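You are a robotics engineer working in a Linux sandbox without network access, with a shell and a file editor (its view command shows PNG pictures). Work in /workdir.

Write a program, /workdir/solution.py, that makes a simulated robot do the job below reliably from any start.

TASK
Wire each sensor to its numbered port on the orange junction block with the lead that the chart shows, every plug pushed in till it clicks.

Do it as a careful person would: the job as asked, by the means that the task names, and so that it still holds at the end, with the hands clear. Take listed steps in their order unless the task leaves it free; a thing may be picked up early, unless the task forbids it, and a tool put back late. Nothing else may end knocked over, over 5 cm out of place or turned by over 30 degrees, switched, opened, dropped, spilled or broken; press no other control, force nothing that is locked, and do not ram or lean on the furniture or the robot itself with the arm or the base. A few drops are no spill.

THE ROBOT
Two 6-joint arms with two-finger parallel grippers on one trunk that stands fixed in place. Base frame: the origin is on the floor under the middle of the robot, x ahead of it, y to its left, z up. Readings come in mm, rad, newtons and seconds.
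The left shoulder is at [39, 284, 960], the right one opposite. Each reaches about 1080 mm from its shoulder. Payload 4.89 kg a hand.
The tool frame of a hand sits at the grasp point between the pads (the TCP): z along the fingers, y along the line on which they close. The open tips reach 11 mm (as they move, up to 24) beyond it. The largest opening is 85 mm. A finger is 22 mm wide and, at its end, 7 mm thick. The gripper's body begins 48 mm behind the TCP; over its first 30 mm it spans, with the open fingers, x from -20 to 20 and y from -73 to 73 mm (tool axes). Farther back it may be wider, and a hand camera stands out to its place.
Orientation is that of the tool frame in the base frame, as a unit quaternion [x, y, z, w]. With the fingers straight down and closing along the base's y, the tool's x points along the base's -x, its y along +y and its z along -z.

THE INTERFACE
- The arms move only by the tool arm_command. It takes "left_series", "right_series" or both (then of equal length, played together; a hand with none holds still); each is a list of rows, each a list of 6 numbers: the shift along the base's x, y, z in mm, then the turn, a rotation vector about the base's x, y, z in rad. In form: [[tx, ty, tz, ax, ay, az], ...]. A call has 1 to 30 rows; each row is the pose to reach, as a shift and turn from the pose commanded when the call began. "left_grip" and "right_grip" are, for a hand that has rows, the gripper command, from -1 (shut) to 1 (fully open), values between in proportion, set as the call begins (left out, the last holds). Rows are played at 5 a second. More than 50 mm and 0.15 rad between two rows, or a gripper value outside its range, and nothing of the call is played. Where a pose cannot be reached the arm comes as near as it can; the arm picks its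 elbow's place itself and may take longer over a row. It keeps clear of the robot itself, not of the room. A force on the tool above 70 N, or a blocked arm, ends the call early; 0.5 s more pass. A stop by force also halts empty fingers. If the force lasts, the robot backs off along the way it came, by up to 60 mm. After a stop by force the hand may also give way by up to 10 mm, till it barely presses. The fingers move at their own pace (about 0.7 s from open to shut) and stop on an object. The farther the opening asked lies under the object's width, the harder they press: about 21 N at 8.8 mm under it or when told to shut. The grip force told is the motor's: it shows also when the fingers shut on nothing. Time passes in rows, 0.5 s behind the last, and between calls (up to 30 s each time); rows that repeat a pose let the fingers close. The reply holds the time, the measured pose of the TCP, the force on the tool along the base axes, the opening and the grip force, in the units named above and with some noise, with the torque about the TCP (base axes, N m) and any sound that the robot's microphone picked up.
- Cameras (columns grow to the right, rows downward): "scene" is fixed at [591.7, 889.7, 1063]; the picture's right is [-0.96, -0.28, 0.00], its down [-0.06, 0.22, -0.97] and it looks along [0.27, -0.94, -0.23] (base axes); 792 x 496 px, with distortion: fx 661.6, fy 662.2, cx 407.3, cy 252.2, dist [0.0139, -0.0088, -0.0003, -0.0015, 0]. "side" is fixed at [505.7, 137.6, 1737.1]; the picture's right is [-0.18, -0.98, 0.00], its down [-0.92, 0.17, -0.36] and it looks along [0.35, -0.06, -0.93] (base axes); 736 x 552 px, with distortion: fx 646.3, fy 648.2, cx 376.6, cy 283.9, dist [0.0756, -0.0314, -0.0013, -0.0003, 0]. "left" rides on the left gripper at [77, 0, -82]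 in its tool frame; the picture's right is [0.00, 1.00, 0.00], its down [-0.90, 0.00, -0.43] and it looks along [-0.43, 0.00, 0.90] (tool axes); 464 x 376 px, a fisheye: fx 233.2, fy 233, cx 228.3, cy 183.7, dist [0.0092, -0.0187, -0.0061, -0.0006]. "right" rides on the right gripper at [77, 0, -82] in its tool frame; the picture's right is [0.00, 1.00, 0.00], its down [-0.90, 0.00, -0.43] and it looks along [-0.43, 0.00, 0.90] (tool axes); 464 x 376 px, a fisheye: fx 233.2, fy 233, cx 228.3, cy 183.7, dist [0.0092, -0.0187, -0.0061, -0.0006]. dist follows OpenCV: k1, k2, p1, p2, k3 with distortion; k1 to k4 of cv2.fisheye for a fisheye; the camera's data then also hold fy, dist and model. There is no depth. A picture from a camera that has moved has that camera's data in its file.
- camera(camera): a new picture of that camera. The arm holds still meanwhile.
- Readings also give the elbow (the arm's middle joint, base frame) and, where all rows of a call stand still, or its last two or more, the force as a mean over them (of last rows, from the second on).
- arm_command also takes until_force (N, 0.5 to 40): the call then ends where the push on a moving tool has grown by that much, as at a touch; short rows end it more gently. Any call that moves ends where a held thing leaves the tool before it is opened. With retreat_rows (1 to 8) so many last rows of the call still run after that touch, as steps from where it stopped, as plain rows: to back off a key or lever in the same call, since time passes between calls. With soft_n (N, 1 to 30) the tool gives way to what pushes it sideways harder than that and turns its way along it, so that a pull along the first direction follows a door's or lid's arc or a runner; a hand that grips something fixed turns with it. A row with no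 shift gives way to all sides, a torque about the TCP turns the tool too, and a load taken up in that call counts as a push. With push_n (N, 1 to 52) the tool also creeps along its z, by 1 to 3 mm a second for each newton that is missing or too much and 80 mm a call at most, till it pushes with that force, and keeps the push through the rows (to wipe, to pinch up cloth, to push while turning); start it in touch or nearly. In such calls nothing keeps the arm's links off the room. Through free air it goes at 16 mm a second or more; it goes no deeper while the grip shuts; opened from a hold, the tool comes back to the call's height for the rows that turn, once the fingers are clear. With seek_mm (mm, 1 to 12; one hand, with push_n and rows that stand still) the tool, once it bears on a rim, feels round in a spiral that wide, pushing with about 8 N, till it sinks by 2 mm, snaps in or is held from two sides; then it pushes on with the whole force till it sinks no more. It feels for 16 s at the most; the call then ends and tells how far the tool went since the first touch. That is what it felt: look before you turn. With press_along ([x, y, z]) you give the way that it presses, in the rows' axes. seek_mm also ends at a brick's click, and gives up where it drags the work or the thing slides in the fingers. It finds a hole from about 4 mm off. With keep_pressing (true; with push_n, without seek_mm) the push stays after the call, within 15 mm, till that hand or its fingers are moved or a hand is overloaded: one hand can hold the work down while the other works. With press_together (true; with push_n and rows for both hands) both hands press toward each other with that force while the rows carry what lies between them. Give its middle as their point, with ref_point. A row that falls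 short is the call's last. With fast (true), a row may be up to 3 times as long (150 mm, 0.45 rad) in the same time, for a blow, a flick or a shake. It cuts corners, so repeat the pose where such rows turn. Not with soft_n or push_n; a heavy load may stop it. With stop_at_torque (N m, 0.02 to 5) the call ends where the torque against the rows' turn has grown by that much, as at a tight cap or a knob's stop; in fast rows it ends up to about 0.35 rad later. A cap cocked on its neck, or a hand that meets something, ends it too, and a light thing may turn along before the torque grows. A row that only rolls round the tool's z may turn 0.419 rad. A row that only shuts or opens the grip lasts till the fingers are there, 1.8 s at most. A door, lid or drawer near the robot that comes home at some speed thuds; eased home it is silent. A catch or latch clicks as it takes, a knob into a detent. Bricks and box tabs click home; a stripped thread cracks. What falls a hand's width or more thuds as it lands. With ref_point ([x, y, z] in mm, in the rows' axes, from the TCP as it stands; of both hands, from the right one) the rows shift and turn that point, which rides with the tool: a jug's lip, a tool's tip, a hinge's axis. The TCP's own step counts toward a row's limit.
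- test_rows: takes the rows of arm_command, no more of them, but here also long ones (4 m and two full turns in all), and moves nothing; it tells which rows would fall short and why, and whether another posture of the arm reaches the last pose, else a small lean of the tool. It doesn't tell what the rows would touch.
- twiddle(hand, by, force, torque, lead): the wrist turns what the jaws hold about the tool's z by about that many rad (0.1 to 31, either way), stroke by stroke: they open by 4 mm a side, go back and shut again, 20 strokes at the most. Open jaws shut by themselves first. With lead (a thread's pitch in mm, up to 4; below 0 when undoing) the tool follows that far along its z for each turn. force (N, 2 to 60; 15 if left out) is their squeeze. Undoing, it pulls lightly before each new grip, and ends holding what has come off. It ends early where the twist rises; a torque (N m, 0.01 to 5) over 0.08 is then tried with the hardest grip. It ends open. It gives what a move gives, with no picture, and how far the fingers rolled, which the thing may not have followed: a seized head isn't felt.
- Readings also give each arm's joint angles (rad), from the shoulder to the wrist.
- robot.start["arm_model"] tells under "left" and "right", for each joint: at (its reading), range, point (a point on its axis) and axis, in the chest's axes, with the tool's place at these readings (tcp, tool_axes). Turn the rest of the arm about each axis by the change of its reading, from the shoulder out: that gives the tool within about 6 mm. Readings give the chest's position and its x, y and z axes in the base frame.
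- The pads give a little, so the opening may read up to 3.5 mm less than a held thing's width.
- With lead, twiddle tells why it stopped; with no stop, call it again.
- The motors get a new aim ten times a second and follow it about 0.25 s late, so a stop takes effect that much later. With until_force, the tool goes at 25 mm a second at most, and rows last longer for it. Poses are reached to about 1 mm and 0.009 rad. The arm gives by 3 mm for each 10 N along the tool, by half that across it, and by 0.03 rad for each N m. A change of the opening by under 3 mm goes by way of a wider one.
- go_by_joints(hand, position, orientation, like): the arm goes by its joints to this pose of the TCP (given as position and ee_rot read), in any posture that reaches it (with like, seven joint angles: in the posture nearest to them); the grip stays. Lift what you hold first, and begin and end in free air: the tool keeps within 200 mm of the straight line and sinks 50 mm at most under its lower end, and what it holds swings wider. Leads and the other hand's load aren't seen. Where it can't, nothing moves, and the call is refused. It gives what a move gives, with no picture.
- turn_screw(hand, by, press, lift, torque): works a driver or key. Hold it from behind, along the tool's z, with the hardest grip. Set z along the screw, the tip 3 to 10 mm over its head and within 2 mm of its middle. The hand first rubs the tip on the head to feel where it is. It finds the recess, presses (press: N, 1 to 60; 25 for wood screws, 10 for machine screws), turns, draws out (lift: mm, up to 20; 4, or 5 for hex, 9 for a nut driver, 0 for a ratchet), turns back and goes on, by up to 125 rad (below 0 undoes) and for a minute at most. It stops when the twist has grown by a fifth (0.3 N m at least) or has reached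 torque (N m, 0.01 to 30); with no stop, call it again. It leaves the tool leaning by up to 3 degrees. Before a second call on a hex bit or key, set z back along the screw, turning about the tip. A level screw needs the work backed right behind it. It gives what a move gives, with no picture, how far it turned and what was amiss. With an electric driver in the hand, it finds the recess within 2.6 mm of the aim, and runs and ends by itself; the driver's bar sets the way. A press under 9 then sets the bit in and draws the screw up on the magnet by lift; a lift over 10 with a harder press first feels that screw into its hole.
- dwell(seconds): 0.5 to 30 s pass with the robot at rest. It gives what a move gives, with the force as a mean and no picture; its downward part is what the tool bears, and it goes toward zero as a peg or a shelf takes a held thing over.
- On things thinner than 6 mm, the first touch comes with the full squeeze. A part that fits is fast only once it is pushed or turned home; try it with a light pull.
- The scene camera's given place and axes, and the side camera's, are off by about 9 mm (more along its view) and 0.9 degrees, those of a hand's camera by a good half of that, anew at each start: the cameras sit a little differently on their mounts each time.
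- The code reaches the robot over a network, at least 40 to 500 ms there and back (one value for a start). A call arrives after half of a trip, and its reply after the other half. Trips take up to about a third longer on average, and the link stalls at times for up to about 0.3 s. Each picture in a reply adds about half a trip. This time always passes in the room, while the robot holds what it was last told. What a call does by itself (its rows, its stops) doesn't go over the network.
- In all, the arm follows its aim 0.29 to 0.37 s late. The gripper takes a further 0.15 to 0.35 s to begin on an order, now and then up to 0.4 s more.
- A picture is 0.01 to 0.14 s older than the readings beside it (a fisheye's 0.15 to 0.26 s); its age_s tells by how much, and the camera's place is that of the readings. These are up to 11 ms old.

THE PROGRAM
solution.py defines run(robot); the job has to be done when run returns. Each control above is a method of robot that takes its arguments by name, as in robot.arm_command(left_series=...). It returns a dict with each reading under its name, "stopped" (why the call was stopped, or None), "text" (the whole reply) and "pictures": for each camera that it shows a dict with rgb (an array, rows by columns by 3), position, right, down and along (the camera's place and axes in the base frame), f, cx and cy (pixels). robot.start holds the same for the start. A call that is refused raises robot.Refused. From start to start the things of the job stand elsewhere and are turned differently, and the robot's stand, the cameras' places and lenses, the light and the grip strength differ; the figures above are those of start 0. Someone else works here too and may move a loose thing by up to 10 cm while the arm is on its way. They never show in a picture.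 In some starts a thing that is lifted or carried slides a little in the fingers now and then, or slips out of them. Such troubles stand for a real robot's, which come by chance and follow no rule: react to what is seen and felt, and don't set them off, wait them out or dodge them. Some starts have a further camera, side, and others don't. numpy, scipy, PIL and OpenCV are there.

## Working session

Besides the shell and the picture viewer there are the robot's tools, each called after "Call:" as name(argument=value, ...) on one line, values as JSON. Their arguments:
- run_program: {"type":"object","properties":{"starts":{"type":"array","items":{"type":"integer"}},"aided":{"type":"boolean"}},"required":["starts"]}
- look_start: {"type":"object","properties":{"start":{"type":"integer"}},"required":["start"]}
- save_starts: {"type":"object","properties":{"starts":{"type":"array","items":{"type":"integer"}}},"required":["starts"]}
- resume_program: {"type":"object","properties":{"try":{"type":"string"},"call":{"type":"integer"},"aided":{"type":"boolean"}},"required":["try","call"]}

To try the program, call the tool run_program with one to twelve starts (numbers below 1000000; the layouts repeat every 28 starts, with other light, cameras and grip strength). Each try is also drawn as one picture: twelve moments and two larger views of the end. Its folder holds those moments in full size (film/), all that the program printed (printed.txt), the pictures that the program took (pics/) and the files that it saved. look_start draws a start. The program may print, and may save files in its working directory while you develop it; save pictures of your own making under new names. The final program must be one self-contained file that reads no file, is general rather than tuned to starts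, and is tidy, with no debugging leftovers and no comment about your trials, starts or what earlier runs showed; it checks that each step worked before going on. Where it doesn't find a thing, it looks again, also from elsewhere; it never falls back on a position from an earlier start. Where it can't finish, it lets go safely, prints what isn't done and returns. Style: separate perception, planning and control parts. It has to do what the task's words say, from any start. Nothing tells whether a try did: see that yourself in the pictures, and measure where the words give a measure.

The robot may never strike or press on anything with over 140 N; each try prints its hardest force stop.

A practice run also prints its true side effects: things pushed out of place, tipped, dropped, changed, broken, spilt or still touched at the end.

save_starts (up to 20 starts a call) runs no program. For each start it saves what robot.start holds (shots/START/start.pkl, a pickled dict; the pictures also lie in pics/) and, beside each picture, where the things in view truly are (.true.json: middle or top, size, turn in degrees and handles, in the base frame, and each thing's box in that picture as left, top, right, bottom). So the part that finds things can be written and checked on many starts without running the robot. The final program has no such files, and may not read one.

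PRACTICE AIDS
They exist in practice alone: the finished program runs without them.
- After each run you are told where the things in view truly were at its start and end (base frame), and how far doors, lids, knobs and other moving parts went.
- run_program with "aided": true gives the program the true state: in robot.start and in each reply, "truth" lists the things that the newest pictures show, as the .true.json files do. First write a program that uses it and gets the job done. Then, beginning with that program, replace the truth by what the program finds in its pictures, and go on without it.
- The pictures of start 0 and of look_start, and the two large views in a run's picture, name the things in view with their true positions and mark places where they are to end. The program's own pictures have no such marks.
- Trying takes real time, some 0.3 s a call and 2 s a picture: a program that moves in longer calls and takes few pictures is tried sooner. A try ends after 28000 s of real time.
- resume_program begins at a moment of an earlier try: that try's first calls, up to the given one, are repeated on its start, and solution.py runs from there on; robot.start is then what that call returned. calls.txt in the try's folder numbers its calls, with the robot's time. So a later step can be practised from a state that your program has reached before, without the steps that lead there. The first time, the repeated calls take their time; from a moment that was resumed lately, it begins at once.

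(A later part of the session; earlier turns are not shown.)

```bash
cd /workdir && cat src/50_arm.py src/52_job.py
```

```text
# ======================================================================================
# Control
# ======================================================================================

class Arms:
    """Moves both arms and keeps their latest readings."""

    ROWS_PER_CALL = 20
    GIVE = 0.45

    def __init__(self, robot):
        self.robot = robot
        self.readings = dict(robot.start)
        self.kinematics = {side: Kinematics(side, robot.start) for side in SIDES}
        self.sounds = []

    def pose(self, side):
        return Pose(np.array(self.readings[f"{side}_position"], float),
                    Rotation.from_quat(self.readings[f"{side}_ee_rot"]).as_matrix())

    def gap(self, side):
        return self.readings[f"{side}_finger_gap"]

    def force(self, side):
        return np.array(self.readings.get(f"{side}_mean force", self.readings[f"{side}_wrist_force"]), float)

    def picture(self, side):
        return self.robot.camera(camera=side)["pictures"][side]

    def play(self, paths, openings=None, **options):
        """Play one call of poses for one hand or both. Returns why it stopped early, or None."""
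        for side, path in paths.items():
            now = self.pose(side)
            options[f"{side}_series"] = [
                [*(pose.place - now.place).tolist(), *turn_between(now.axes, pose.axes).tolist()] for pose in path]
        for side, opening in (openings or {}).items():
            options[f"{side}_grip"] = 2.0 * opening / FULL_OPENING - 1.0
        self.readings = self.robot.arm_command(**options)
        if self.readings.get("heard"):
            self.sounds.append(str(self.readings["heard"]))
        return self.readings["stopped"]

    def move(self, goals, openings=None, step=40.0, step_angle=0.125, **options):
        """Take each named hand through its list of poses and let it settle. Returns why it stopped, or None."""
        paths = {side: self.kinematics[side].path(self.pose(side), poses, step, step_angle)
                 for side, poses in goals.items()}
        length = max(map(len, paths.values())) + 1
        paths = {side: path + path[-1:] * (length - len(path)) for side, path in paths.items()}
        for first in range(0, length, self.ROWS_PER_CALL):
            part = {side: path[first:first + self.ROWS_PER_CALL] for side, path in paths.items()}
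            stopped = self.play(part, openings if first == 0 else None, **options)
            if stopped:
                return stopped
            if any(np.linalg.norm(self.pose(side).place - path[-1].place) > 8.0
                   or np.linalg.norm(turn_between(self.pose(side).axes, path[-1].axes)) > 0.022
                   for side, path in part.items()):
                return "the arm fell short"
        return None

    def heard(self, *words):
        return any(word in sound for word in words for sound in self.sounds)

    def relax(self, side):
        """Take back the push that a hand still exerts downward."""
        push = self.force(side)[2]
        if push > 3:
            self.play({side: [self.pose(side).shifted(self.GIVE * push * UP)] * 2})

    def grip(self, side, opening):
        self.play({side: [self.pose(side)] * 3}, {side: opening})


# The cameras' spread, depth and height from the panel's middle, and the hands' lean.
SURVEY_PLACES = ((180, -230, 260, 0.15), (100, -110, 290, 0.22), (250, -20, 235, 0.3),
                 (120, 30, 225, 0.15), (380, -60, 260, 0.1))


class Job:
    """Carries the wiring out step by step."""

    def __init__(self, robot):
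        self.arms = Arms(robot)
        self.mounts = {side: np.zeros(6) for side in SIDES}
        self.bench = None
        self.views = []
        self.efforts = defaultdict(Effort)

    # ---- Looking ----

    def go(self, poses, openings=None):
        stopped = self.arms.move({side: [pose] for side, pose in poses.items()}, openings)
        if stopped:
            raise Trouble(f"a move ended early: {stopped}")

    def view(self, side):
        hands = [(self.arms.pose(each), round(self.arms.gap(each))) for each in SIDES]
        return View(self.arms.picture(side), self.mounts[side], hands)

    def look(self, poses):
        self.go(poses, dict.fromkeys(poses, FULL_OPENING))
        return [self.view(side) for side in poses]

    def study_panel(self, attempt):
        """Find the block, then measure its ports and the sensors from several sides."""
        ahead, aside, height = ((620, 0, 1130), (560, 90, 1190), (660, -90, 1160), (500, 0, 1230))[attempt]
        views = self.look({side: camera_pose(np.array([ahead, aside + 150 * OUTWARD[side], height]), AHEAD, 0.1)
                           for side in SIDES})
        block = find_block(views)

        def look_at_block(spread, swing, slant, distance):
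            return self.look({side: aimed_pose(block.place - OUTWARD[side] * spread * block.axes[:, 0],
                                               turn(OUTWARD[side] * swing * UP) @ block.axes[:, 1],
                                               slant + 0.05 * attempt, distance + 10 * attempt) for side in SIDES})

        views += look_at_block(120, 0.0, 0.15, 260)
        ports = find_ports(views, block)
        block = row_pose(ports)
        for place in ((160, -0.8, 0.55, 190), (170, 0.0, 0.65, 175), (150, 1.3, -0.2, 185)):
            views += look_at_block(*place)
        for mount in self.mounts.values():
            mount[:] = 0.0
        return measure_panel(views, list(self.mounts.values()), ports)

    def study_chart(self, panel, attempt):
        aside, distance = ((150, 390), (260, 420), (0, 420), (-180, 440), (120, 480))[attempt]
        return read_chart(self.look({
            side: aimed_pose(panel.block.to_base(np.array([aside - 100 * OUTWARD[side], 370, 110])),
                             panel.away, 1.15, distance) for side in SIDES}), panel)

    def study(self):
        panel = first_success(self.study_panel, 4)
        chart = first_success(lambda attempt: self.study_chart(panel, attempt), 5)
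        self.bench = Bench(panel, chart)

    def survey(self):
        """Check the seated plugs, find the loose ones and trace the cables. While a plug is missing, look further."""
        bench, self.views = self.bench, []
        for count, place in enumerate(SURVEY_PLACES, 1):
            self.views += self.look(survey_poses(bench.panel, *place))
            if count < 3:
                continue
            bench.seated = [plug for plug in bench.seated if is_there(self.views, plug)]
            wanted = {wire.colour: len(open_sockets(wire, bench)) for wire in bench.chart.wires}
            bench.loose = [plug for colour, number in wanted.items() if number
                           for plug in find_plugs(self.views, colour, bench)[:number]]
            if sum(plug.likeness > SURE for plug in bench.loose) == sum(wanted.values()):
                break
        self.trace_cables()
        DEBUG_SURVEY(self)  # DEV

    def trace_cables(self):
        self.bench.cables = {wire.colour: cable_points(self.views, wire.colour, self.bench)
                             for wire in self.bench.chart.wires}

    # ---- Taking a plug ----

    def approach(self, step):
        """Hover over a plug, look at it closely and return the grip for where it lies now."""
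        bench, grip, side = self.bench, step.grip, step.grip.side
        arm = {side: self.arms.kinematics[side]}
        self.go({side: grip.pose.shifted(180 * UP), other_side(side): parking_pose(other_side(side), bench.panel)})
        self.go({side: grip.pose.shifted(70 * UP)}, {side: 50.0})
        close = self.view(side)
        self.views.append(close)
        if grip.from_tip < BODY_END:
            plug = fit_plug(self.views, grip.plug, bench.plug_height)
            seen = plug_likeness(close, plug_maps(close, plug.colour), plug.middle[None], plug.axis[None])[0]
            DEBUG_PLUG(self, f"close {seen:.2f}", plug)  # DEV
            if seen < 0.4:
                raise Trouble(f"the {plug.colour} plug is not where it was")
            bench.loose = [other for other in bench.loose if other is not grip.plug] + [plug]
            self.trace_cables()
            grip = lifting_grip(plug, bench, arm) if step.socket is None else best_grip(plug, bench, arm, dearest=9.5)
        else:
            self.trace_cables()
            grip = cable_grip(grip.plug.colour, grip.plug.point(grip.from_tip - 20), bench, arm, dearest=8.0)
        if grip is None:
            raise Trouble(f"there is no room to take the {step.grip.plug.colour} plug")
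        DEBUG_GRIP(self, grip)  # DEV
        return grip

    def take(self, grip):
        """Close the fingers on a plug or its cable. Returns the plug in the tool frame."""
        arms, side = self.arms, grip.side
        self.go({side: grip.pose.shifted(60 * UP)}, {side: grip.opening})
        arms.move({side: [grip.pose.shifted(20 * UP)]}, step=10, until_force=8)
        arms.move({side: [grip.pose]}, step=4, until_force=4)
        DEBUG("landed", arms.pose(side).place - grip.pose.place, arms.force(side))  # DEV
        if arms.pose(side).place[2] - grip.pose.place[2] > 3.0:
            raise Trouble(f"the fingers met something beside the {grip.plug.colour} plug")
        arms.grip(side, 0.0)
        DEBUG("gap", arms.gap(side), arms.readings[side + "_gripper_force"], arms.force(side))  # DEV
        if abs(arms.gap(side) - 2 * radius_at(grip.from_tip)) > 3.0:
            raise Trouble(f"the fingers stopped {arms.gap(side):.1f} mm apart at the {grip.plug.colour} lead")
        self.bench.loose = [plug for plug in self.bench.loose if plug is not grip.plug]
        held = grip.held.to_base(grip.pose).from_base(arms.pose(side))
        return Plug(held.colour, held.middle * [1, 0, 1], unit(held.axis * [1, 0, 1]))

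    def holds(self, side):
        return 1.5 < self.arms.gap(side) < RELEASE_OPENING - 4

    def carry(self, side, poses, step=25.0, **options):
        stopped = self.arms.move({side: poses}, step=step, step_angle=0.11, **options)
        if not self.holds(side):
            raise Trouble(f"the lead has slipped out of the {side} hand")
        if stopped:
            raise Trouble(f"the {side} hand was held up: {stopped}")

    def lay_down(self, side, held):
        """Put the held plug on a free spot of the table."""
        arms, bench, hand = self.arms, self.bench, self.arms.pose(side)
        pose = laying_pose(held, side, hand, bench, arms.kinematics)
        if pose is None:
            raise Trouble(f"there is no free spot for the {held.colour} plug")
        DEBUG_PLUG(self, "lay", held.to_base(pose))  # DEV
        height = clear_height(bench, hand.place, pose.place) + 0.6 * np.linalg.norm(held.tip)
        self.go({other_side(side): parking_pose(other_side(side), bench.panel)})
        self.carry(side, [hand.shifted(tethered(level(hand.place) + height * UP, held.colour, bench) - hand.place),
                          pose.shifted((height - pose.place[2]) * UP),
                          pose.shifted(60 * UP + 0.4 * level(pose.axes @ held.middle)), pose.shifted(25 * UP)])
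        arms.move({side: [pose]}, step=4, until_force=4)

    # ---- Plugging in ----

    def inspect(self, side, held):
        """See how the plug lies in the fingers now."""
        watcher, hand = other_side(side), self.arms.pose(side)
        self.go({watcher: watching_pose(watcher, held.to_base(hand).middle, self.bench.panel.away)})
        seen = fit_held_plug(self.view(side), self.view(watcher), self.arms.pose(side), held)
        DEBUG_HELD(self, side, held, seen)  # DEV
        if seen.likeness < 0.38 or abs(seen.axis[1]) > 0.2:
            raise Trouble(f"the {held.colour} plug sits badly in the fingers")
        return seen

    def push(self, side, force, rows=12, **options):
        """Press straight down. Returns whether that made a click."""
        self.arms.play({side: [self.arms.pose(side)] * rows}, push_n=force, press_along=[0, 0, -1], **options)
        return self.arms.heard("snap", "click")

    def press_home(self, side, held, socket, heading, sweep):
        """Lower the plug into its socket and push till it clicks. Returns whether it did.

        With a sweep the pin comes in from that side, which pushes a cable off the socket."""
        arms = self.arms

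        def lower(height, aside=0.0, **options):
            arms.move({side: [plugging_pose(held, socket + height * UP + aside, heading)]}, **options)

        def depth():
            return socket[2] - held.to_base(arms.pose(side)).tip[2]

        arms.sounds.clear()
        lower(25, sweep, step=12)
        lower(3, sweep, step=4, until_force=5)
        DEBUG("low", held.to_base(arms.pose(side)).tip - socket, arms.force(side))  # DEV
        if depth() < -9:
            return False
        lower(2.5, step=3, until_force=5)
        lower(-6, step=2, until_force=4)
        DEBUG("touch", held.to_base(arms.pose(side)).tip - socket, arms.force(side))  # DEV
        if depth() < -3.5 or not self.holds(side):
            return False
        clicked = self.push(side, 14)
        DEBUG("push", depth(), arms.force(side), arms.sounds)  # DEV
        if not clicked and depth() < 3 and self.holds(side):
            clicked = self.push(side, 20, rows=3, seek_mm=5)
            DEBUG("seek", arms.readings.get(f"the {side} tool went since the first touch"), depth(), arms.sounds)  # DEV
        for force in (21, 29):
            if not clicked and 2 < depth() < 14 and self.holds(side):
                clicked = self.push(side, force, rows=8)
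                DEBUG("push", force, depth(), arms.force(side), arms.sounds)  # DEV
        return clicked

    def plug_in(self, side, held, socket):
        """Take the held plug to its socket and click it in. If that fails, lay it down again."""
        arms, bench = self.arms, self.bench

        def heading_for(hold):
            heading = plugging_heading(hold, socket, bench, arms.kinematics[side])
            if heading is None:
                raise Trouble(f"the {hold.colour} plug cannot be put in as it is held")
            return heading

        try:
            self.carry(side, carrying_path(held, arms.pose(side), socket, heading_for(held), bench))
            for sweep in (0.0, -16.0, 16.0):
                held = self.inspect(side, held)
                heading = heading_for(held)
                if self.press_home(side, held, socket, heading, sweep * bench.panel.away):
                    bench.seated.append(seated_plug(held.colour, socket))
                    return
                self.carry(side, [plugging_pose(held, socket + CARRY_HEIGHT * UP, heading)], step=12)
            raise Trouble(f"the {held.colour} plug did not click")
        except Trouble:
            if self.holds(side):
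                self.lay_down(side, held)
            raise

    def let_go(self, side):
        """Open the fingers and draw the hand out of the cables: back along itself at the panel, else straight up."""
        arms, panel = self.arms, self.bench.panel
        arms.relax(side)
        arms.grip(side, max(RELEASE_OPENING, arms.gap(side)))
        pose = arms.pose(side)
        if pose.place[2] > panel.block.place[2] + 10 and abs(panel.block.from_base(pose.place)[1]) < 40:
            pose = pose.shifted(-150 * pose.axes[:, 2])
            stopped = arms.move({side: [pose]}, step=10)
            DEBUG("back", stopped, arms.force(side)) if stopped or np.linalg.norm(arms.force(side)) > 2 else 0  # DEV
        arms.move({side: [pose.shifted(max(0.0, panel.table_height + 250 - pose.place[2]) * UP)]}, step=20)

    def do(self, step):
        side, colour = step.grip.side, step.grip.plug.colour
        effort = self.efforts[colour]
        try:
            held = self.take(self.approach(step))
            if step.socket is None:
                self.lay_down(side, held)
                self.efforts[colour] = Effort(effort.steps + 1)
            else:
                self.plug_in(side, held, step.socket)
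                self.efforts[colour] = Effort()
        except Trouble as trouble:
            print(f"Trying again: {trouble}.")
            self.efforts[colour] = Effort(effort.steps + 1, effort.failures + 1)
        self.let_go(side)

    def wire_all(self):
        for _ in range(22):
            self.survey()
            step = next_step(self.bench, self.arms.kinematics, self.efforts)
            if step is None:
                return
            DEBUG_STEP(self, step)  # DEV
            self.do(step)

    def unwired(self):
        return [wire.colour for wire in self.bench.chart.wires if open_sockets(wire, self.bench)]


def other_side(side):
    return SIDES[side == "left"]


def first_success(action, attempts):
    """The result of the first numbered attempt at an action that meets no trouble."""
    for attempt in range(attempts - 1):
        try:
            return action(attempt)
        except Trouble as trouble:
            print(f"Looking again: {trouble}.")
    return action(attempts - 1)


def run(robot):
    job = Job(robot)
    DEBUG_START(job)  # DEV
    job.study()
    job.wire_all()
    DEBUG_END(job)  # DEV
    print("Not wired:", job.unwired())
```

```bash
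cd /workdir && cat dev/debug.py dev/load.py dev/lg.py dev/sp.py dev/cloud.py dev/ed.py dev/build.sh dev/e5.py; cat tmp/t6.py; ls runs shots
```

```text
# ---- development aids ----
import pickle, time as _time
_S = dict(n=0, truth=None, calls=0, job=None, t0=_time.time())
_print = print
def DEBUG(*a):
    j = _S['job']
    with open('log.txt', 'a') as f:
        _print(f"[{_S['calls']} {j.arms.readings['clock'] if j else 0:.0f}s]", *[np.round(x, 2) if isinstance(x, (float, np.ndarray, np.floating)) else x for x in a], file=f)
def print(*a):
    DEBUG('PRINT', *a); _print(*a)
class _Spy:
    def __init__(s, robot, job): s._r = robot; s._j = job
    def __getattr__(s, k):
        v = getattr(s._r, k)
        if k in ('start', 'Refused'): return v
        def f(**kw):
            _S['calls'] += 1
            r = v(**kw)
            if k == 'camera':
                _S['truth'] = r.get('truth'); pic = dict(r['pictures'][kw['camera']]); pic.pop('rgb')
                pickle.dump(dict(side=kw['camera'], pic=pic, truth=r.get('truth'), readings={a: b for a, b in s._j.arms.readings.items() if a not in ('pictures', 'truth', 'text')}), open(f"v{_S['calls']:03d}.pkl", 'wb'))
                _S.setdefault('pics', []).append(_S['calls']); _S.setdefault('truths', []).append(r.get('truth') or [])
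            elif r.get('heard'): DEBUG('heard', r['heard'])
            return r
        return f
def true_plugs(T):
    out = []
    for t in T or []:
        if 'plug' in t['name']:
            col = t['name'].split()[0]; c = np.array(t['centre']); a = None
            for L in T:
                if L['name'] == col + ' lead':
                    cs = np.array(L['corners']); d = np.abs(np.linalg.norm(cs - c, axis=1) - 27.5)
                    if d.min() < 1.5: a = unit(c - cs[np.argmin(d)])
            out.append((col, c, a, t))
    return out
def _err(plug, T=None):
    T = [t for t in true_plugs(T or _S['truth']) if t[0] == plug.colour]
    if not T: return ''
    _, c, a, t = min(T, key=lambda t: np.linalg.norm(t[1] - plug.middle))
    return f"err {(plug.middle - c).round(1)} tilt {np.degrees(angle_between(plug.axis, -UP)):.0f}/{t['tilt']}" + (f" ang {np.degrees(angle_between(a, plug.axis)):.0f}" if a is not None else '')
def _where(job, p):
    l = job.bench.panel.block.from_base(p.middle)
    return f"{p.colour[:3]}({l[0]:.0f},{l[1]:.0f},{l[2] + 33:.0f};{np.degrees(np.arctan2(p.axis[1], p.axis[0])):.0f}){p.likeness:.2f}"
def DEBUG_START(job):
    _S['job'] = job; job.arms.robot = _Spy(job.arms.robot, job)
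def DEBUG_SURVEY(job):
    T = sum(_S['truths'][-len(job.views):], []); o = []
    for p in job.bench.loose:
        d = [np.linalg.norm(t[1] - p.middle) for t in true_plugs(T) if t[0] == p.colour]
        o.append(_where(job, p) + (f'!{min(d):.0f}' if d and min(d) > 3 else ''))
    DEBUG('survey', len(job.views), *o)
    b = job.bench; pl = lambda L: [(p.colour, p.middle, p.axis, p.likeness) for p in L]; P = b.panel
    pickle.dump(dict(mounts=job.mounts, pics=_S['pics'][-len(job.views):], seated=pl(b.seated), loose=pl(b.loose),
        panel=((P.block.place, P.block.axes), P.ports, P.sensors, P.caps), board=(b.chart.board.pose.place, b.chart.board.pose.axes),
        wires=[(w.colour, w.sockets) for w in b.chart.wires], efforts={k: (v.steps, v.failures) for k, v in job.efforts.items()}), open(f"s{_S['calls']:03d}.pkl", 'wb'))
def DEBUG_PLUG(job, tag, p): DEBUG(tag, _where(job, p), _err(p))
def _grip(g): return f"cost {g.cost:.1f} at {g.from_tip:.0f} open {g.opening:.0f} pitch {np.degrees(angle_between(g.held.axis, UP)):.0f} yaw {np.degrees(angle_between(g.held.to_base(g.pose).axis, g.plug.axis)):.0f} roll {np.degrees(g.pose.axes[2, 1]):.0f}"
def DEBUG_STEP(job, s):
    DEBUG('STEP', s.grip.side, _where(job, s.grip.plug), 'to', 'TABLE' if s.socket is None else int(round(job.bench.panel.block.from_base(s.socket)[0])), _grip(s.grip))
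def DEBUG_GRIP(job, g): DEBUG('grip', _grip(g))
def DEBUG_THERE(p, shares):
    if len(shares) < 2 or np.median(shares) < 0.8: DEBUG('THERE', p.colour, p.middle.round(), np.array(shares))
def DEBUG_HELD(job, side, held, seen):
    P = job.arms.pose(side)
    DEBUG(f"held {seen.likeness:.2f} dtip", P.axes @ (seen.tip - held.tip), f"dang {np.degrees(angle_between(held.axis, seen.axis)):.1f}", 'prior', _err(held.to_base(P)), 'seen', _err(seen.to_base(P)), 'F', job.arms.force(side))
    pickle.dump(dict(mounts=job.mounts, pics=_S['pics'][-2:], side=side, held=(held.colour, held.middle, held.axis)), open(f"h{_S['calls']:03d}.pkl", 'wb'))
def DEBUG_END(job): DEBUG('real', round(_time.time() - _S['t0']), 'cpu', round(_time.process_time()))
import glob,pickle,sys,json,time
sys.path.insert(0,'/workdir/tmp'); sys.path.insert(0,'/workdir/dev')
def DEBUG(*a): print(*[np.round(x,2) if isinstance(x,(float,np.ndarray,np.floating)) else x for x in a])
for _f in sorted(glob.glob('/workdir/src/*.py')): exec(compile(open(_f).read(),_f,'exec'))
from mont import mont
np.set_printoptions(precision=2,suppress=True,linewidth=200)
def hands_of(r): return [(Pose(np.array(r[s+'_position']),Rotation.from_quat(r[s+'_ee_rot']).as_matrix()),r[s+'_finger_gap']) for s in SIDES]
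def load(run,mounts=None):
    D=pickle.load(open(run+'/data.pkl','rb')); mounts=mounts or {s:np.zeros(6) for s in SIDES}
    V={}
    for d in D: V.setdefault(d['tag'],[]).append(View(d['pic'],mounts[d['side']],hands_of(d['readings'])))
    return V,mounts,D
RUNS=sorted(glob.glob('/workdir/runs/00[56]_start*'),key=lambda r:int(r.split('start')[-1]))
def u8(a): return np.clip(a*200,0,255).astype(np.uint8)[...,::-1].copy() if a.ndim==3 else cv2.cvtColor(np.clip(a*255,0,255).astype(np.uint8),cv2.COLOR_GRAY2BGR)

import os
def rdir(run):
    return run if os.path.isdir(run) else sorted(glob.glob(f'/workdir/runs/{run}*'))[0]
def pic_path(run,n):
    run=rdir(run)
    vs=sorted(int(os.path.basename(f)[1:-4]) for f in glob.glob(run+'/v*.pkl'))
    ps=sorted((f for f in glob.glob(run+'/pics/*.png') if not os.path.basename(f).startswith('000') and ('left' in os.path.basename(f) or 'right' in os.path.basename(f))),key=lambda f:int(os.path.basename(f).split('_')[0]))
    return ps[len(ps)-len(vs)+vs.index(n)]
def raw(run,n):
    d=pickle.load(open(f'{rdir(run)}/v{n:03d}.pkl','rb')); d['pic']['rgb']=cv2.imread(pic_path(run,n))[...,::-1]; return d
def view_of(run,n,mounts):
    d=raw(run,n); v=View(d['pic'],mounts[d['side']],[(p,round(g)) for p,g in hands_of(d['readings'])]); v.d=d; return v
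def bench_of(run,n):
    run=rdir(run)
    n=max(k for k in (int(os.path.basename(f)[1:-4]) for f in glob.glob(run+'/s[0-9]*.pkl')) if k<=n)
    S=pickle.load(open(f'{run}/s{n:03d}.pkl','rb')); b,ports,sens,caps=S['panel']
    B=Bench(Panel(Pose(*b),ports,[],sens,caps),Chart(Box(Pose(*S['board']),CHART_HALF_SIZE),[Wire(*w) for w in S['wires']]),[Plug(*p) for p in S['seated']],[Plug(*p) for p in S['loose']])
    return B,[view_of(run,k,S['mounts']) for k in S['pics']],S
def true_plugs(T):
    out = []
    for t in T or []:
        if 'plug' in t['name']:
            col = t['name'].split()[0]; c = np.array(t['centre']); a = None
            for L in T:
                if L['name'] == col + ' lead':
                    cs = np.array(L['corners']); d = np.abs(np.linalg.norm(cs - c, axis=1) - 27.5)
                    if d.min() < 1.5: a = unit(c - cs[np.argmin(d)])
            out.append((col, c, a, t))
    return out
import sys,glob,re
# usage: lg.py run from to [width]
run=sorted(glob.glob(f'/workdir/runs/{sys.argv[1]}*'))[0]; a,b=int(sys.argv[2]),int(sys.argv[3]); w=int(sys.argv[4]) if len(sys.argv)>4 else 130
for l in open(run+'/log.txt'):
    m=re.match(r'\[(\d+) ',l)
    if m and a<=int(m[1])<=b: print(re.sub(r' +',' ',l.rstrip())[:w])
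print('pics',[int(f[-7:-4]) for f in sorted(glob.glob(run+'/v*.pkl')) if a<=int(f[-7:-4])<=b])
# usage: sp.py run scale cols callnumbers...   -> tmp/a.png
exec(open('/workdir/dev/load.py').read())
run,scale,cols=sys.argv[1],float(sys.argv[2]),int(sys.argv[3]); ims=[]
for a in sys.argv[4:]:
    f=sorted(glob.glob(rdir(run)+f'/film/{int(a[1:]):02d}_*'))[0] if a[0]=='f' else pic_path(run,int(a))
    im=cv2.imread(f); im=cv2.resize(im,None,fx=scale,fy=scale,interpolation=cv2.INTER_CUBIC if scale>=1 else cv2.INTER_AREA)
    cv2.putText(im,a,(5,18),0,0.6,(0,0,255),2); ims.append(im)
cv2.imwrite('/workdir/tmp/a.png',mont(ims,cols))
# usage: cloud.py run:n ...  -> tmp/a.png: top and front views of the traced cables
exec(open('/workdir/dev/load.py').read())
COL=dict(black=(0,0,0),yellow=(0,190,220),green=(0,150,0),blue=(255,60,0),purple=(180,0,160))
def draw(B,title='',k=0.6):
    top=np.full((int(480*k),int(1100*k),3),255,np.uint8); fr=np.full((int(220*k),int(1100*k),3),235,np.uint8)
    def P(p):
        l=B.panel.block.from_base(p); return (int((l[0]+520)*k),int((330-l[1])*k)),(int((l[0]+520)*k),int((175-l[2])*k))
    for s in B.panel.sockets:
        a,b=P(s); cv2.circle(top,a,4,(0,120,255),1); cv2.circle(fr,b,3,(0,120,255),1)
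    for c,cl in B.cables.items():
        for p in cl:
            a,b=P(p); cv2.circle(top,a,1,COL[c],-1); cv2.circle(fr,b,1,COL[c],-1)
    for p in B.loose+B.seated:
        (a,b),(c,d)=P(p.tip),P(p.point(55.0)); cv2.line(top,a,c,COL[p.colour],4); cv2.line(fr,b,d,COL[p.colour],4); cv2.circle(top,a,3,(128,128,128),-1)
    im=np.vstack([top,fr]); cv2.putText(im,title,(5,18),0,0.6,(0,0,255),2); return im
if __name__=='__main__':
    ims=[]
    for a in sys.argv[1:]:
        run,n=a.split(':'); B,V,S=bench_of(run,int(n)); t=time.time()
        B.cables={w.colour:joined(trace_cable(V,p,CABLE_LENGTH*float(os.environ.get('F',0.53)),B.panel.table_height) for p in B.loose+B.seated if p.colour==w.colour) for w in B.chart.wires}
        print(a,{c:len(v) for c,v in B.cables.items()},round(time.time()-t,1)); ims.append(draw(B,a))
    cv2.imwrite('/workdir/tmp/a.png',mont(ims,2))
def sub(f,a,b,n=1):
    s=open(f).read()
    assert s.count(a)>=1,(f,'missing',a[:60])
    assert n==0 or s.count(a)==n,(f,'count',s.count(a),a[:60])
    open(f,'w').write(s.replace(a,b))
def between(f,a,b,new):
    s=open(f).read(); i=s.index(a); j=s.index(b,i+1) if b else len(s)
    open(f,'w').write(s[:i]+new+s[j:])
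#!/bin/sh
# dev build (with logging) or, with "final", the clean one
cd /workdir
if [ "$1" = final ]; then cat src/*.py | grep -v '# DEV$' > solution.py; else cat src/*.py dev/debug.py $1 > solution.py; fi
python3 -c "import solution"


def run(robot):
    job = Job(robot); DEBUG_START(job); a = job.arms; side = 'left'
    a.play({side: [a.pose(side)] * 3})
    P0 = a.pose(side); DEBUG('start', P0.place, a.force(side), [k for k in a.readings if 'left' in k])
    def raw(d, rot=(0, 0, 0), n=3, **kw):
        a.readings = a.robot.arm_command(left_series=[[*map(float, d), *map(float, rot)]] * n, **kw)
        return a.readings.get('heard')
    for i in range(16):
        h = raw((0, 0, 1.0)); DEBUG('pull', a.pose(side).place - P0.place, a.force(side))
        if h: break
    for i in range(22):
        h = raw((0, 0, -1.0)); DEBUG('push', a.pose(side).place - P0.place, a.force(side))
        if h: break
    def out():
        a.move({side: [a.pose(side).shifted(18 * UP)]}, step=3)
    tip = P0.to_base(np.array([-4.0, 0, 23]) + 27.5 * unit([1, 0, 1]))
    for off, rot in (((1.5, 0), 0), ((0, 1.5), 0), ((0, -2.5), 0), ((-2.5, 0), 0), ((0, 0), 0.1), ((0, 0), -0.17)):
        out(); R = turn([rot, 0, 0]); P = Pose(tip + R @ (P0.place - tip) + [*off, 0], R @ P0.axes)
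        for _ in range(2): a.move({side: [P.shifted(15 * UP)]}, step=3)
        e = a.pose(side).place - P.place
        a.move({side: [P.shifted(3 * UP)]}, step=2, until_force=4); e2 = a.pose(side).place - P.place
        raw((0, 0, 0), n=12, push_n=14, press_along=[0, 0, -1])
        DEBUG(off, rot, e, e2, a.pose(side).place - P.place, a.force(side), a.readings.get('heard'), a.readings['stopped'], a.gap(side))
exec(open('/workdir/dev/load.py').read())
def DEBUG_THERE(p,s): print('   there',p.colour,np.array(s))
st=pickle.load(open('/workdir/shots/0/start.pkl','rb')); K={s:Kinematics(s,st) for s in SIDES}
def g2(g): return f"{g.side} {g.plug.colour} {B.panel.block.from_base(g.plug.point(g.from_tip))} cost {g.cost:.1f} at {g.from_tip:.0f} open {g.opening:.0f} pitch {np.degrees(angle_between(g.held.axis, UP)):.0f} yaw {np.degrees(angle_between(g.held.to_base(g.pose).axis, g.plug.axis)):.0f}"
for n in (129,181,274):
    B,V,S=bench_of('007',n); B.cables={w.colour:cable_points(V,w.colour,B) for w in B.chart.wires}
    if n in(129,274): print([is_there(V,p) for p in B.seated])
    t=time.time(); print(n,{k:round(v,1) for k,v in lead_costs(B).items()}); s=next_step(B,K,defaultdict(Effort)); print('  ',g2(s.grip),s.socket,round(time.time()-t,1))
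    t=time.time(); g=lifting_grip([p for p in B.loose if p.colour==s.grip.plug.colour][0],B,K); print('   lift',g2(g),round(time.time()-t,1))
    t=time.time(); P=laying_pose(g.held,g.side,g.pose,B,K); q=g.held.to_base(P); print('   lay',B.panel.block.from_base(q.middle),q.axis,P.place,round(time.time()-t,1))
runs:
002_start0
003_start0
004_start0
005_start0
005_start8
006_start1
006_start10
006_start11
006_start3
006_start4
006_start5
006_start6
006_start9
007_start0
008_start0
009_start0
009_start1
009_start2
009_start3
009_start4
009_start5

shots:
0
1
10
11
12
13
2
3
4
5
6
7
8
9
```

```bash
cd /workdir && cat src/12_panel.py src/14_chart.py
```

```text
# ---- The junction block and the sensors ----------------------------------------------
# The block's frame lies on its top: x runs along the ports to the reader's right, y away from the reader.

def find_block(views):
    """The rough pose of the long orange block, from two views or more."""
    sightings, directions = [], []
    for view in views:
        bars = []
        for pixels in view.blobs("orange", 300):
            flat = view.at_height(pixels, view.pose.place[2] - 300)
            middle, (width, height), degrees = cv2.minAreaRect(flat[:, :2].astype(np.float32))
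            if 2.2 < max(width, height) / (min(width, height) + 1) < 7:
                heading = np.radians(degrees if width > height else degrees + 90)
                bars.append((len(pixels), view.project(np.append(middle, flat[0, 2])), turn(heading * UP) @ AHEAD))
        if bars:
            _, pixel, direction = max(bars, key=lambda bar: bar[0])
            sightings.append((view, pixel))
            directions.append(direction * -np.sign(direction[1]))
    if len(sightings) < 2:
        raise Trouble("the junction block is not in view")
    middle = triangulate(sightings)
    if max(np.linalg.norm(view.project(middle) - pixel) for view, pixel in sightings) > 15:
        raise Trouble("the views disagree on the junction block")
    return Pose(middle + UP * SOCKET_HEIGHT / 4, frame(UP, np.mean(directions, axis=0)))


def find_ports(views, block):
    """Rough places of the block's ports, from the white labels in front of them."""
    grid, rows = plane_grid(block, np.arange(-170.0, 171), np.arange(-70.0, 71)), []
    for view in views:
        orange = view.sample(view.colour_map("orange"), grid) > 0.5
        patches, count = ndimage.label(ndimage.binary_opening(ndimage.binary_fill_holes(orange) & ~orange, np.ones((14, 14))))
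        value = view.sample(view.rgb.min(axis=2), grid)
        labels = [grid[patches == i].mean(axis=0) for i in range(1, count + 1)
                  if (patches == i).sum() < 600 and np.median(value[patches == i]) > 0.45]
        labels.sort(key=lambda label: label @ block.axes[:, 0])
        rows.append([view.project(label + LABEL_TO_PORT * block.axes[:, 1]) for label in labels])
    count = max(map(len, rows))
    whole = [(view, row) for view, row in zip(views, rows) if len(row) == count]
    if count < 2 or len(whole) < 2:
        raise Trouble("the block's ports are not in view")
    ports = np.array([triangulate([(view, row[i]) for view, row in whole]) for i in range(count)])
    if np.ptp(ports[:, 2]) > 15 or abs(ports[:, 2].mean() - block.place[2]) > 30:
        raise Trouble("the views disagree on the ports")
    return ports


def ring_points(radii, count):
    angles = np.arange(count) * 2 * np.pi / count
    return np.asarray(radii)[:, None, None] * np.stack([np.cos(angles), np.sin(angles), 0 * angles], axis=-1)


def socket_pixel(view, place, search):
    """The pixel of the round socket near a place, or None if the view does not show it well."""
    sight = place - view.pose.place
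    if angle_between(sight, -UP) > 0.95 or not view.shows(place):
        return None
    rings = ring_points(np.arange(2.0, 8.1, 0.75), 20)
    for step, steps in ((1.0, search), (0.3, 3), (0.08, 3)):
        offsets = np.arange(-steps, steps + 1) * step
        centres = plane_grid(Pose(place, np.eye(3)), offsets, offsets).reshape(-1, 3)
        colours = np.minimum(view.sample(view.rgb, centres[:, None, None] + rings), 0.9)
        unround = (colours.var(axis=2).mean(axis=(1, 2)) + 0.002) / (colours.var(axis=(1, 2)).mean(axis=1) + 0.002)
        place = centres[np.argmin(unround)]
    return view.project(place) if unround.min() < 0.3 and view.shows(place + 1.3 * rings).all() else None


def is_capped(views, port):
    """A black cap covers about three times the area of an open port's hole."""
    span = np.arange(-15.0, 16)
    grid = plane_grid(Pose(port, np.eye(3)), span, span)
    areas = [view.sample(view.colour_map("black"), grid).sum() for view in views if view.shows(grid).all()]
    return len(areas) > 0 and np.median(areas) > 80


def find_sensors(views, block):
    """Rough places of the sockets that stand in line with the ports, beyond the block's ends."""
    xs, ys = np.arange(-420.0, 421), np.arange(-25.0, 26)
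    grid, scores = plane_grid(block, xs, ys), []
    for view in views:
        value = cv2.GaussianBlur(view.sample(view.rgb.max(axis=2), grid), (0, 0), 1.0)
        ring = np.min([ndimage.shift(value, offset[:2], order=1) for offset in ring_points([7.0], 8)[0]], axis=0)
        usable = view.shows(grid) & (unit(view.pose.place - grid)[..., 2] > 0.6)
        scores.append(np.ma.array((ring - value) / (ring + value + 0.1), mask=~ndimage.binary_erosion(usable, iterations=8)))
    scores = np.ma.stack(scores)
    score = np.ma.median(scores, axis=0).filled(0.0) * (scores.count(axis=0) > 1) * (np.abs(xs) > BLOCK_LENGTH / 2)
    return [grid[row, column] for row, column in peaks(score, 41, 0.36)]


def calibrate(views, mounts, places, search):
    """Fit the cameras' mounts (in place) and the sockets' places to all the views of those sockets."""
    seen = [(view, i, socket_pixel(view, place, search)) for view in views for i, place in enumerate(places)]
    seen = [(view, i, pixel) for view, i, pixel in seen if pixel is not None]
    if np.bincount([i for _, i, _ in seen], minlength=len(places)).min() < 2:
        raise Trouble("a socket is not seen from two places")
    groups = [(view, [i for v, i, _ in seen if v is view], np.array([p for v, _, p in seen if v is view]))
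              for view in views]
    mount_spread = np.tile([3.5, 3.5, 3.5, 0.006, 0.006, 0.006], len(mounts))

    def misses(values):
        for mount, part in zip(mounts, values[:len(mount_spread)].reshape(-1, 6)):
            mount[:] = part
        points = values[len(mount_spread):].reshape(-1, 3)
        pixels = [(view.project(points[index]) - found).ravel() / 0.2 for view, index, found in groups if index]
        return np.concatenate(pixels + [values[:len(mount_spread)] / mount_spread])

    fit = least_squares(misses, np.concatenate([*mounts, np.ravel(places)]), loss="soft_l1", f_scale=1.5, x_scale="jac")
    if np.median(np.abs(misses(fit.x))) > 2.5:
        raise Trouble("the views disagree on the sockets")
    DEBUG("calib", len(seen), np.median(np.abs(fit.fun)) * .2, np.abs(fit.fun).max() * .2)  # DEV
    return fit.x[len(mount_spread):].reshape(-1, 3)


def row_pose(ports):
    return Pose(np.mean(ports, axis=0), frame(UP, ports[-1] - ports[0]))


def best_views(views, points, count):
    """The views that show all the points, the nearest and steepest first."""
    middle = points.reshape(-1, 3).mean(axis=0)
    showing = [view for view in views if view.shows(points).all()]
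    if not showing:
        raise Trouble("a part of the panel is not in view")
    return sorted(showing, key=lambda view: np.sum((view.pose.place - middle) ** 2) / (view.pose.place - middle)[2])[:count]


def glyph(ink):
    """The biggest mark of an ink picture, centred and scaled so that two marks can be correlated."""
    labels, count = ndimage.label(ink > 0.5 * ink.max())
    if count == 0:
        raise Trouble("a number cannot be read")
    ink = ink * ndimage.binary_dilation(labels == np.argmax(np.bincount(labels.ravel())[1:]) + 1, iterations=4)
    indices = np.indices(ink.shape)
    middle = (indices * ink).sum(axis=(1, 2)) / ink.sum()
    spread = np.sqrt(((indices - middle[:, None, None]) ** 2 * ink).sum(axis=(1, 2)) / ink.sum())
    places = middle[:, None, None] + np.mgrid[-2.2:2.2:28j, -2.4:2.4:20j] * spread[:, None, None]
    mark = ndimage.gaussian_filter(ndimage.map_coordinates(ink, places, order=1), 0.8)
    return unit((mark - ndimage.gaussian_filter(mark, 4.0)).ravel())


def port_number(views, port, block):
    """The glyph on the label in front of a port."""
    span = np.arange(-8.0, 8.01, 0.25)
    grid = plane_grid(Pose(port, block.axes), span, -span - LABEL_TO_PORT)
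    value = np.mean([view.sample(view.rgb[..., 0], grid) for view in best_views(views, grid, 2)], axis=0)
    return glyph(ramp(value, 0.85 * np.percentile(value, 75), value.min()))


def sensor_colour(views, socket, block):
    """The colour of the housing round a sensor's socket."""
    grid = plane_grid(Pose(socket, block.axes), [-10.0, -8.0, 8.0, 10.0], np.arange(-20.0, -8.0))
    return colour_name(np.median([view.sample(view.rgb, grid) for view in best_views(views, grid, 5)], axis=(0, 1, 2)))


@dataclass
class Panel:
    block: Pose
    ports: np.ndarray
    numbers: list
    sensors: dict
    caps: np.ndarray

    @property
    def table_height(self):
        return self.block.place[2] - SOCKET_HEIGHT

    @property
    def away(self):
        return self.block.axes[:, 1]

    @property
    def sockets(self):
        return np.vstack([self.ports, *self.sensors.values()])


def measure_panel(views, mounts, rough_ports):
    """Measure every socket, and calibrate the cameras on them."""
    capped = np.array([is_capped(views, port) for port in rough_ports])
    ports = calibrate(views, mounts, rough_ports[~capped], search=13)
    ports = calibrate(views, mounts, ports, search=6)
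    sockets = calibrate(views, mounts, [*ports, *find_sensors(views, row_pose(ports))], search=3)
    ports, sensors = sockets[:len(ports)], sockets[len(ports):]
    caps = rough_ports[capped] + np.mean(ports - rough_ports[~capped], axis=0)
    block = Pose(np.mean([*ports, *caps], axis=0), row_pose(ports).axes)
    return Panel(block, ports, [port_number(views, port, block) for port in ports],
                 {sensor_colour(views, socket, block): socket for socket in sensors}, caps)


# ---- The chart -----------------------------------------------------------------------
# Each row has a swatch in the sensor's colour, a line in the lead's, and an orange field with the port's number.

@dataclass
class Wire:
    colour: str
    sockets: list


@dataclass
class Chart:
    board: Box
    wires: list


def find_number_fields(views):
    """The middles of the chart's orange number fields, from the bottom up."""
    def fields(view):
        hulls = [cv2.moments(cv2.convexHull(pixels.astype(np.int32))) for pixels in view.blobs("orange", 100)]
        return [(np.array([hull["m10"], hull["m01"]]) / hull["m00"], hull["m00"]) for hull in hulls if hull["m00"]]

    first, second = views
    places = []
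    for (a, area), (b, _) in product(fields(first), fields(second)):
        place = triangulate([(first, a), (second, b)])
        size = np.sqrt(area) * np.linalg.norm(place - first.pose.place) / first.focal[0]
        if np.linalg.norm(first.project(place) - a) < 2 and 25 < size < 55:
            places.append(place)
    columns = [[p for p in places if np.linalg.norm(np.cross(p - a, unit(b - a))) < 6]
               for a, b in product(places, places) if b[2] - a[2] > 20]
    return np.array(sorted(max(columns, key=len, default=[]), key=lambda place: place[2]))


def chart_pose(views, places):
    """The frame of the chart's face at its column of number fields, swung about it till both views agree."""
    upward = unit(places[-1] - places[0])
    rightward = unit(np.cross(upward, UP))
    axes = np.column_stack([rightward, upward, np.cross(rightward, upward)])

    def agreement(pose):
        grid = plane_grid(pose, np.arange(-360.0, 30, 2), np.arange(-110.0, 110, 2))
        shown = views[0].shows(grid) & views[1].shows(grid)
        a, b = (cv2.GaussianBlur(view.sample(view.rgb.min(axis=2), grid), (0, 0), 1.5)[shown] for view in views)
        return unit(a - a.mean()) @ unit(b - b.mean())

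    return max((Pose(places.mean(axis=0), turn(swing * UP) @ axes) for swing in np.arange(-0.2, 0.2, 0.008)), key=agreement)


def read_row(views, row):
    """The sensor's colour, the lead's colour and the number's glyph of the row with its number field at a pose."""
    def picture(xs, ys):
        grid = plane_grid(row, xs, ys)
        weights = np.array([view.shows(grid) / np.linalg.norm(grid - view.pose.place, axis=-1) ** 12 for view in views])
        if not weights.any(axis=0).all():
            raise Trouble("a part of the chart is hidden")
        shares = weights / weights.sum(axis=0)
        return sum(view.sample(view.rgb, grid) * share[..., None] for view, share in zip(views, shares))

    strip = picture(-np.arange(35.0, 280), np.arange(-13.0, 14))
    strip /= np.median(strip[-6:], axis=(0, 1))
    paleness = strip.min(axis=2)
    line = np.argmin(ndimage.uniform_filter1d(paleness[:, :40].mean(axis=1), 5))
    swatches, count = ndimage.label(ndimage.binary_erosion(paleness[3:-3].max(axis=0) < 0.85, iterations=5))
    if count == 0:
        raise Trouble("a row of the chart has no sensor")
    number = picture(np.arange(-16.0, 16, 0.5), -np.arange(-15.5, 15.6, 0.5))[..., 2]
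    number -= np.minimum(number[:, :4], number[:, -4:]).mean(axis=1, keepdims=True)
    return (colour_name(np.median(strip[4:-4, swatches == count], axis=(0, 1))),
            colour_name(np.median(strip[line, :40], axis=0)),
            glyph(ramp(number, 0.1, number.max())))


def read_chart(views, panel):
    """Which sockets each lead has to join, and where the chart stands."""
    places = find_number_fields(views)
    if len(places) != len(panel.sensors):
        raise Trouble(f"{len(places)} rows are seen on the chart, and {len(panel.sensors)} sensors")
    face = chart_pose(views, places)
    sensors, leads, numbers = zip(*(read_row(views, Pose(place, face.axes)) for place in places))
    if set(sensors) != set(panel.sensors) or len(set(leads)) != len(leads):
        raise Trouble(f"the chart's colours do not match the sensors: {sensors}, {leads}")
    likeness = np.array(numbers) @ np.array(panel.numbers).T
    DEBUG(sensors, leads, likeness.max(1), np.sort(likeness, 1)[:, -2], likeness.argmax(1))  # DEV
    rows, ports = linear_sum_assignment(-likeness)
    if len(rows) < len(places) or likeness[rows, ports].min() < 0.55:
        raise Trouble("the chart's numbers do not match the open ports")
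    wires = [Wire(leads[row], [panel.sensors[sensors[row]], panel.ports[port]]) for row, port in zip(rows, ports)]
    return Chart(Box(Pose(face.to_base(CHART_MIDDLE), face.axes), CHART_HALF_SIZE), wires)
```

View /workdir/start0/pics/000_side.png

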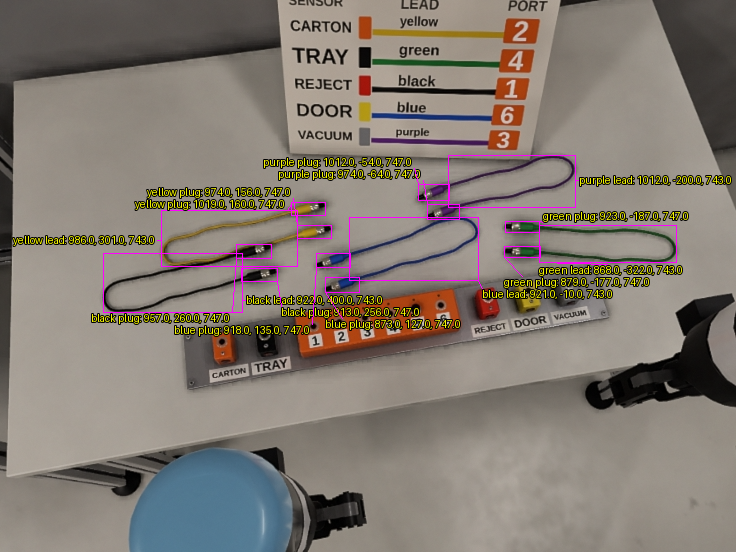

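```bash
cd /workdir && ls runs/009_start4 | grep -v pkl; ls runs/009_start4/film; grep -c . runs/009_start*/log.txt; python3 dev/lg.py 009_start4 0 2000 150 | grep -E "STEP|PRINT|heard" | cut -c1-150
```

```text
calls.txt
film
film.png
log.txt
pics
printed.txt
solution.py
00_0s.png
01_29s.png
02_66s.png
03_101s.png
04_152s.png
05_193s.png
06_253s.png
07_314s.png
08_401s.png
09_558s.png
10_693s.png
11_855s.png
runs/009_start0/log.txt:189
runs/009_start1/log.txt:198
runs/009_start2/log.txt:195
runs/009_start3/log.txt:7
runs/009_start4/log.txt:130
runs/009_start5/log.txt:140
[27 32s] STEP left blu(-108,86,0;70)0.72 to 100 cost 1.1 at 33 open 26 pitch 64 yaw 0 roll 0
[45 79s] heard snap
[58 101s] STEP right blu(-77,147,10;73)0.00 to TABLE cost 7.1 at 135 open 26 pitch 72 yaw 0 roll -0
[79 162s] STEP left blu(-146,56,0;127)0.67 to 240 cost 3.1 at 38 open 22 pitch 64 yaw 6 roll 0
[97 208s] heard snap
[110 230s] STEP left bla(-196,155,0;-90)0.67 to -100 cost 0.4 at 33 open 20 pitch 45 yaw 0 roll -0
[127 275s] heard snap
[140 297s] STEP left bla(-200,51,0;120)0.62 to 175 cost 2.0 at 33 open 20 pitch 64 yaw 0 roll -5
[158 342s] heard snap
[171 365s] STEP right gre(258,86,0;79)0.61 to 20 cost 0.2 at 33 open 26 pitch 45 yaw 0 roll 0
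[189 415s] heard snap
[202 436s] STEP right gre(37,188,0;45)0.64 to -175 cost 0.8 at 38 open 26 pitch 45 yaw 0 roll 0
[221 485s] heard snap
[234 506s] STEP right pur(146,216,0;95)0.69 to 305 cost 3.0 at 33 open 38 pitch 45 yaw 29 roll 0
[252 555s] heard snap
[265 577s] STEP right pur(133,143,0;79)0.68 to -20 cost 0.0 at 33 open 26 pitch 45 yaw 0 roll 0
[283 622s] heard snap
[296 644s] STEP left yel(-0,191,0;-102)0.61 to -60 cost 7.0 at 33 open 35 pitch 45 yaw 23 roll 0
[314 696s] heard snap
[327 718s] STEP left yel(19,110,0;-68)0.48 to TABLE cost 2.9 at 17 open 26 pitch 89 yaw 0 roll -5
[350 790s] STEP left yel(-270,115,0;115)0.66 to -240 cost 1.3 at 33 open 28 pitch 64 yaw 6 roll -0
[367 832s] heard snap
[380 855s] PRINT Not wired: []
```

```bash
cd /workdir && ls runs/009_start4/s*.pkl | xargs -n1 basename | tr '\n' ' '; ls runs/009_start2/s*.pkl | xargs -n1 basename | tr '\n' ' '
```

```text
s027.pkl s058.pkl s079.pkl s110.pkl s140.pkl s171.pkl s202.pkl s234.pkl s265.pkl s296.pkl s327.pkl s350.pkl s380.pkl s027.pkl s057.pkl s078.pkl s109.pkl s139.pkl s163.pkl s194.pkl s225.pkl s247.pkl s279.pkl s310.pkl s342.pkl s373.pkl s395.pkl s426.pkl s444.pkl s462.pkl s485.pkl s516.pkl s538.pkl s568.pkl 
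```

```bash
cd /workdir && python3 dev/cloud.py 009_start4:27 009_start4:58 009_start4:110 009_start4:171 009_start4:234 009_start4:296 009_start4:327 009_start4:380
```

```text
009_start4:27 {'purple': 58, 'blue': 50, 'black': 64, 'green': 64, 'yellow': 64} 2.3
009_start4:58 {'purple': 58, 'blue': 64, 'black': 64, 'green': 64, 'yellow': 64} 2.5
009_start4:110 {'purple': 62, 'blue': 64, 'black': 64, 'green': 64, 'yellow': 64} 2.5
009_start4:171 {'purple': 62, 'blue': 64, 'black': 64, 'green': 64, 'yellow': 64} 2.4
009_start4:234 {'purple': 57, 'blue': 35, 'black': 64, 'green': 64, 'yellow': 64} 2.4
009_start4:296 {'purple': 64, 'blue': 35, 'black': 64, 'green': 64, 'yellow': 64} 2.4
009_start4:327 {'purple': 64, 'blue': 34, 'black': 64, 'green': 64, 'yellow': 64} 2.5
009_start4:380 {'purple': 64, 'blue': 35, 'black': 64, 'green': 64, 'yellow': 64} 2.5
```

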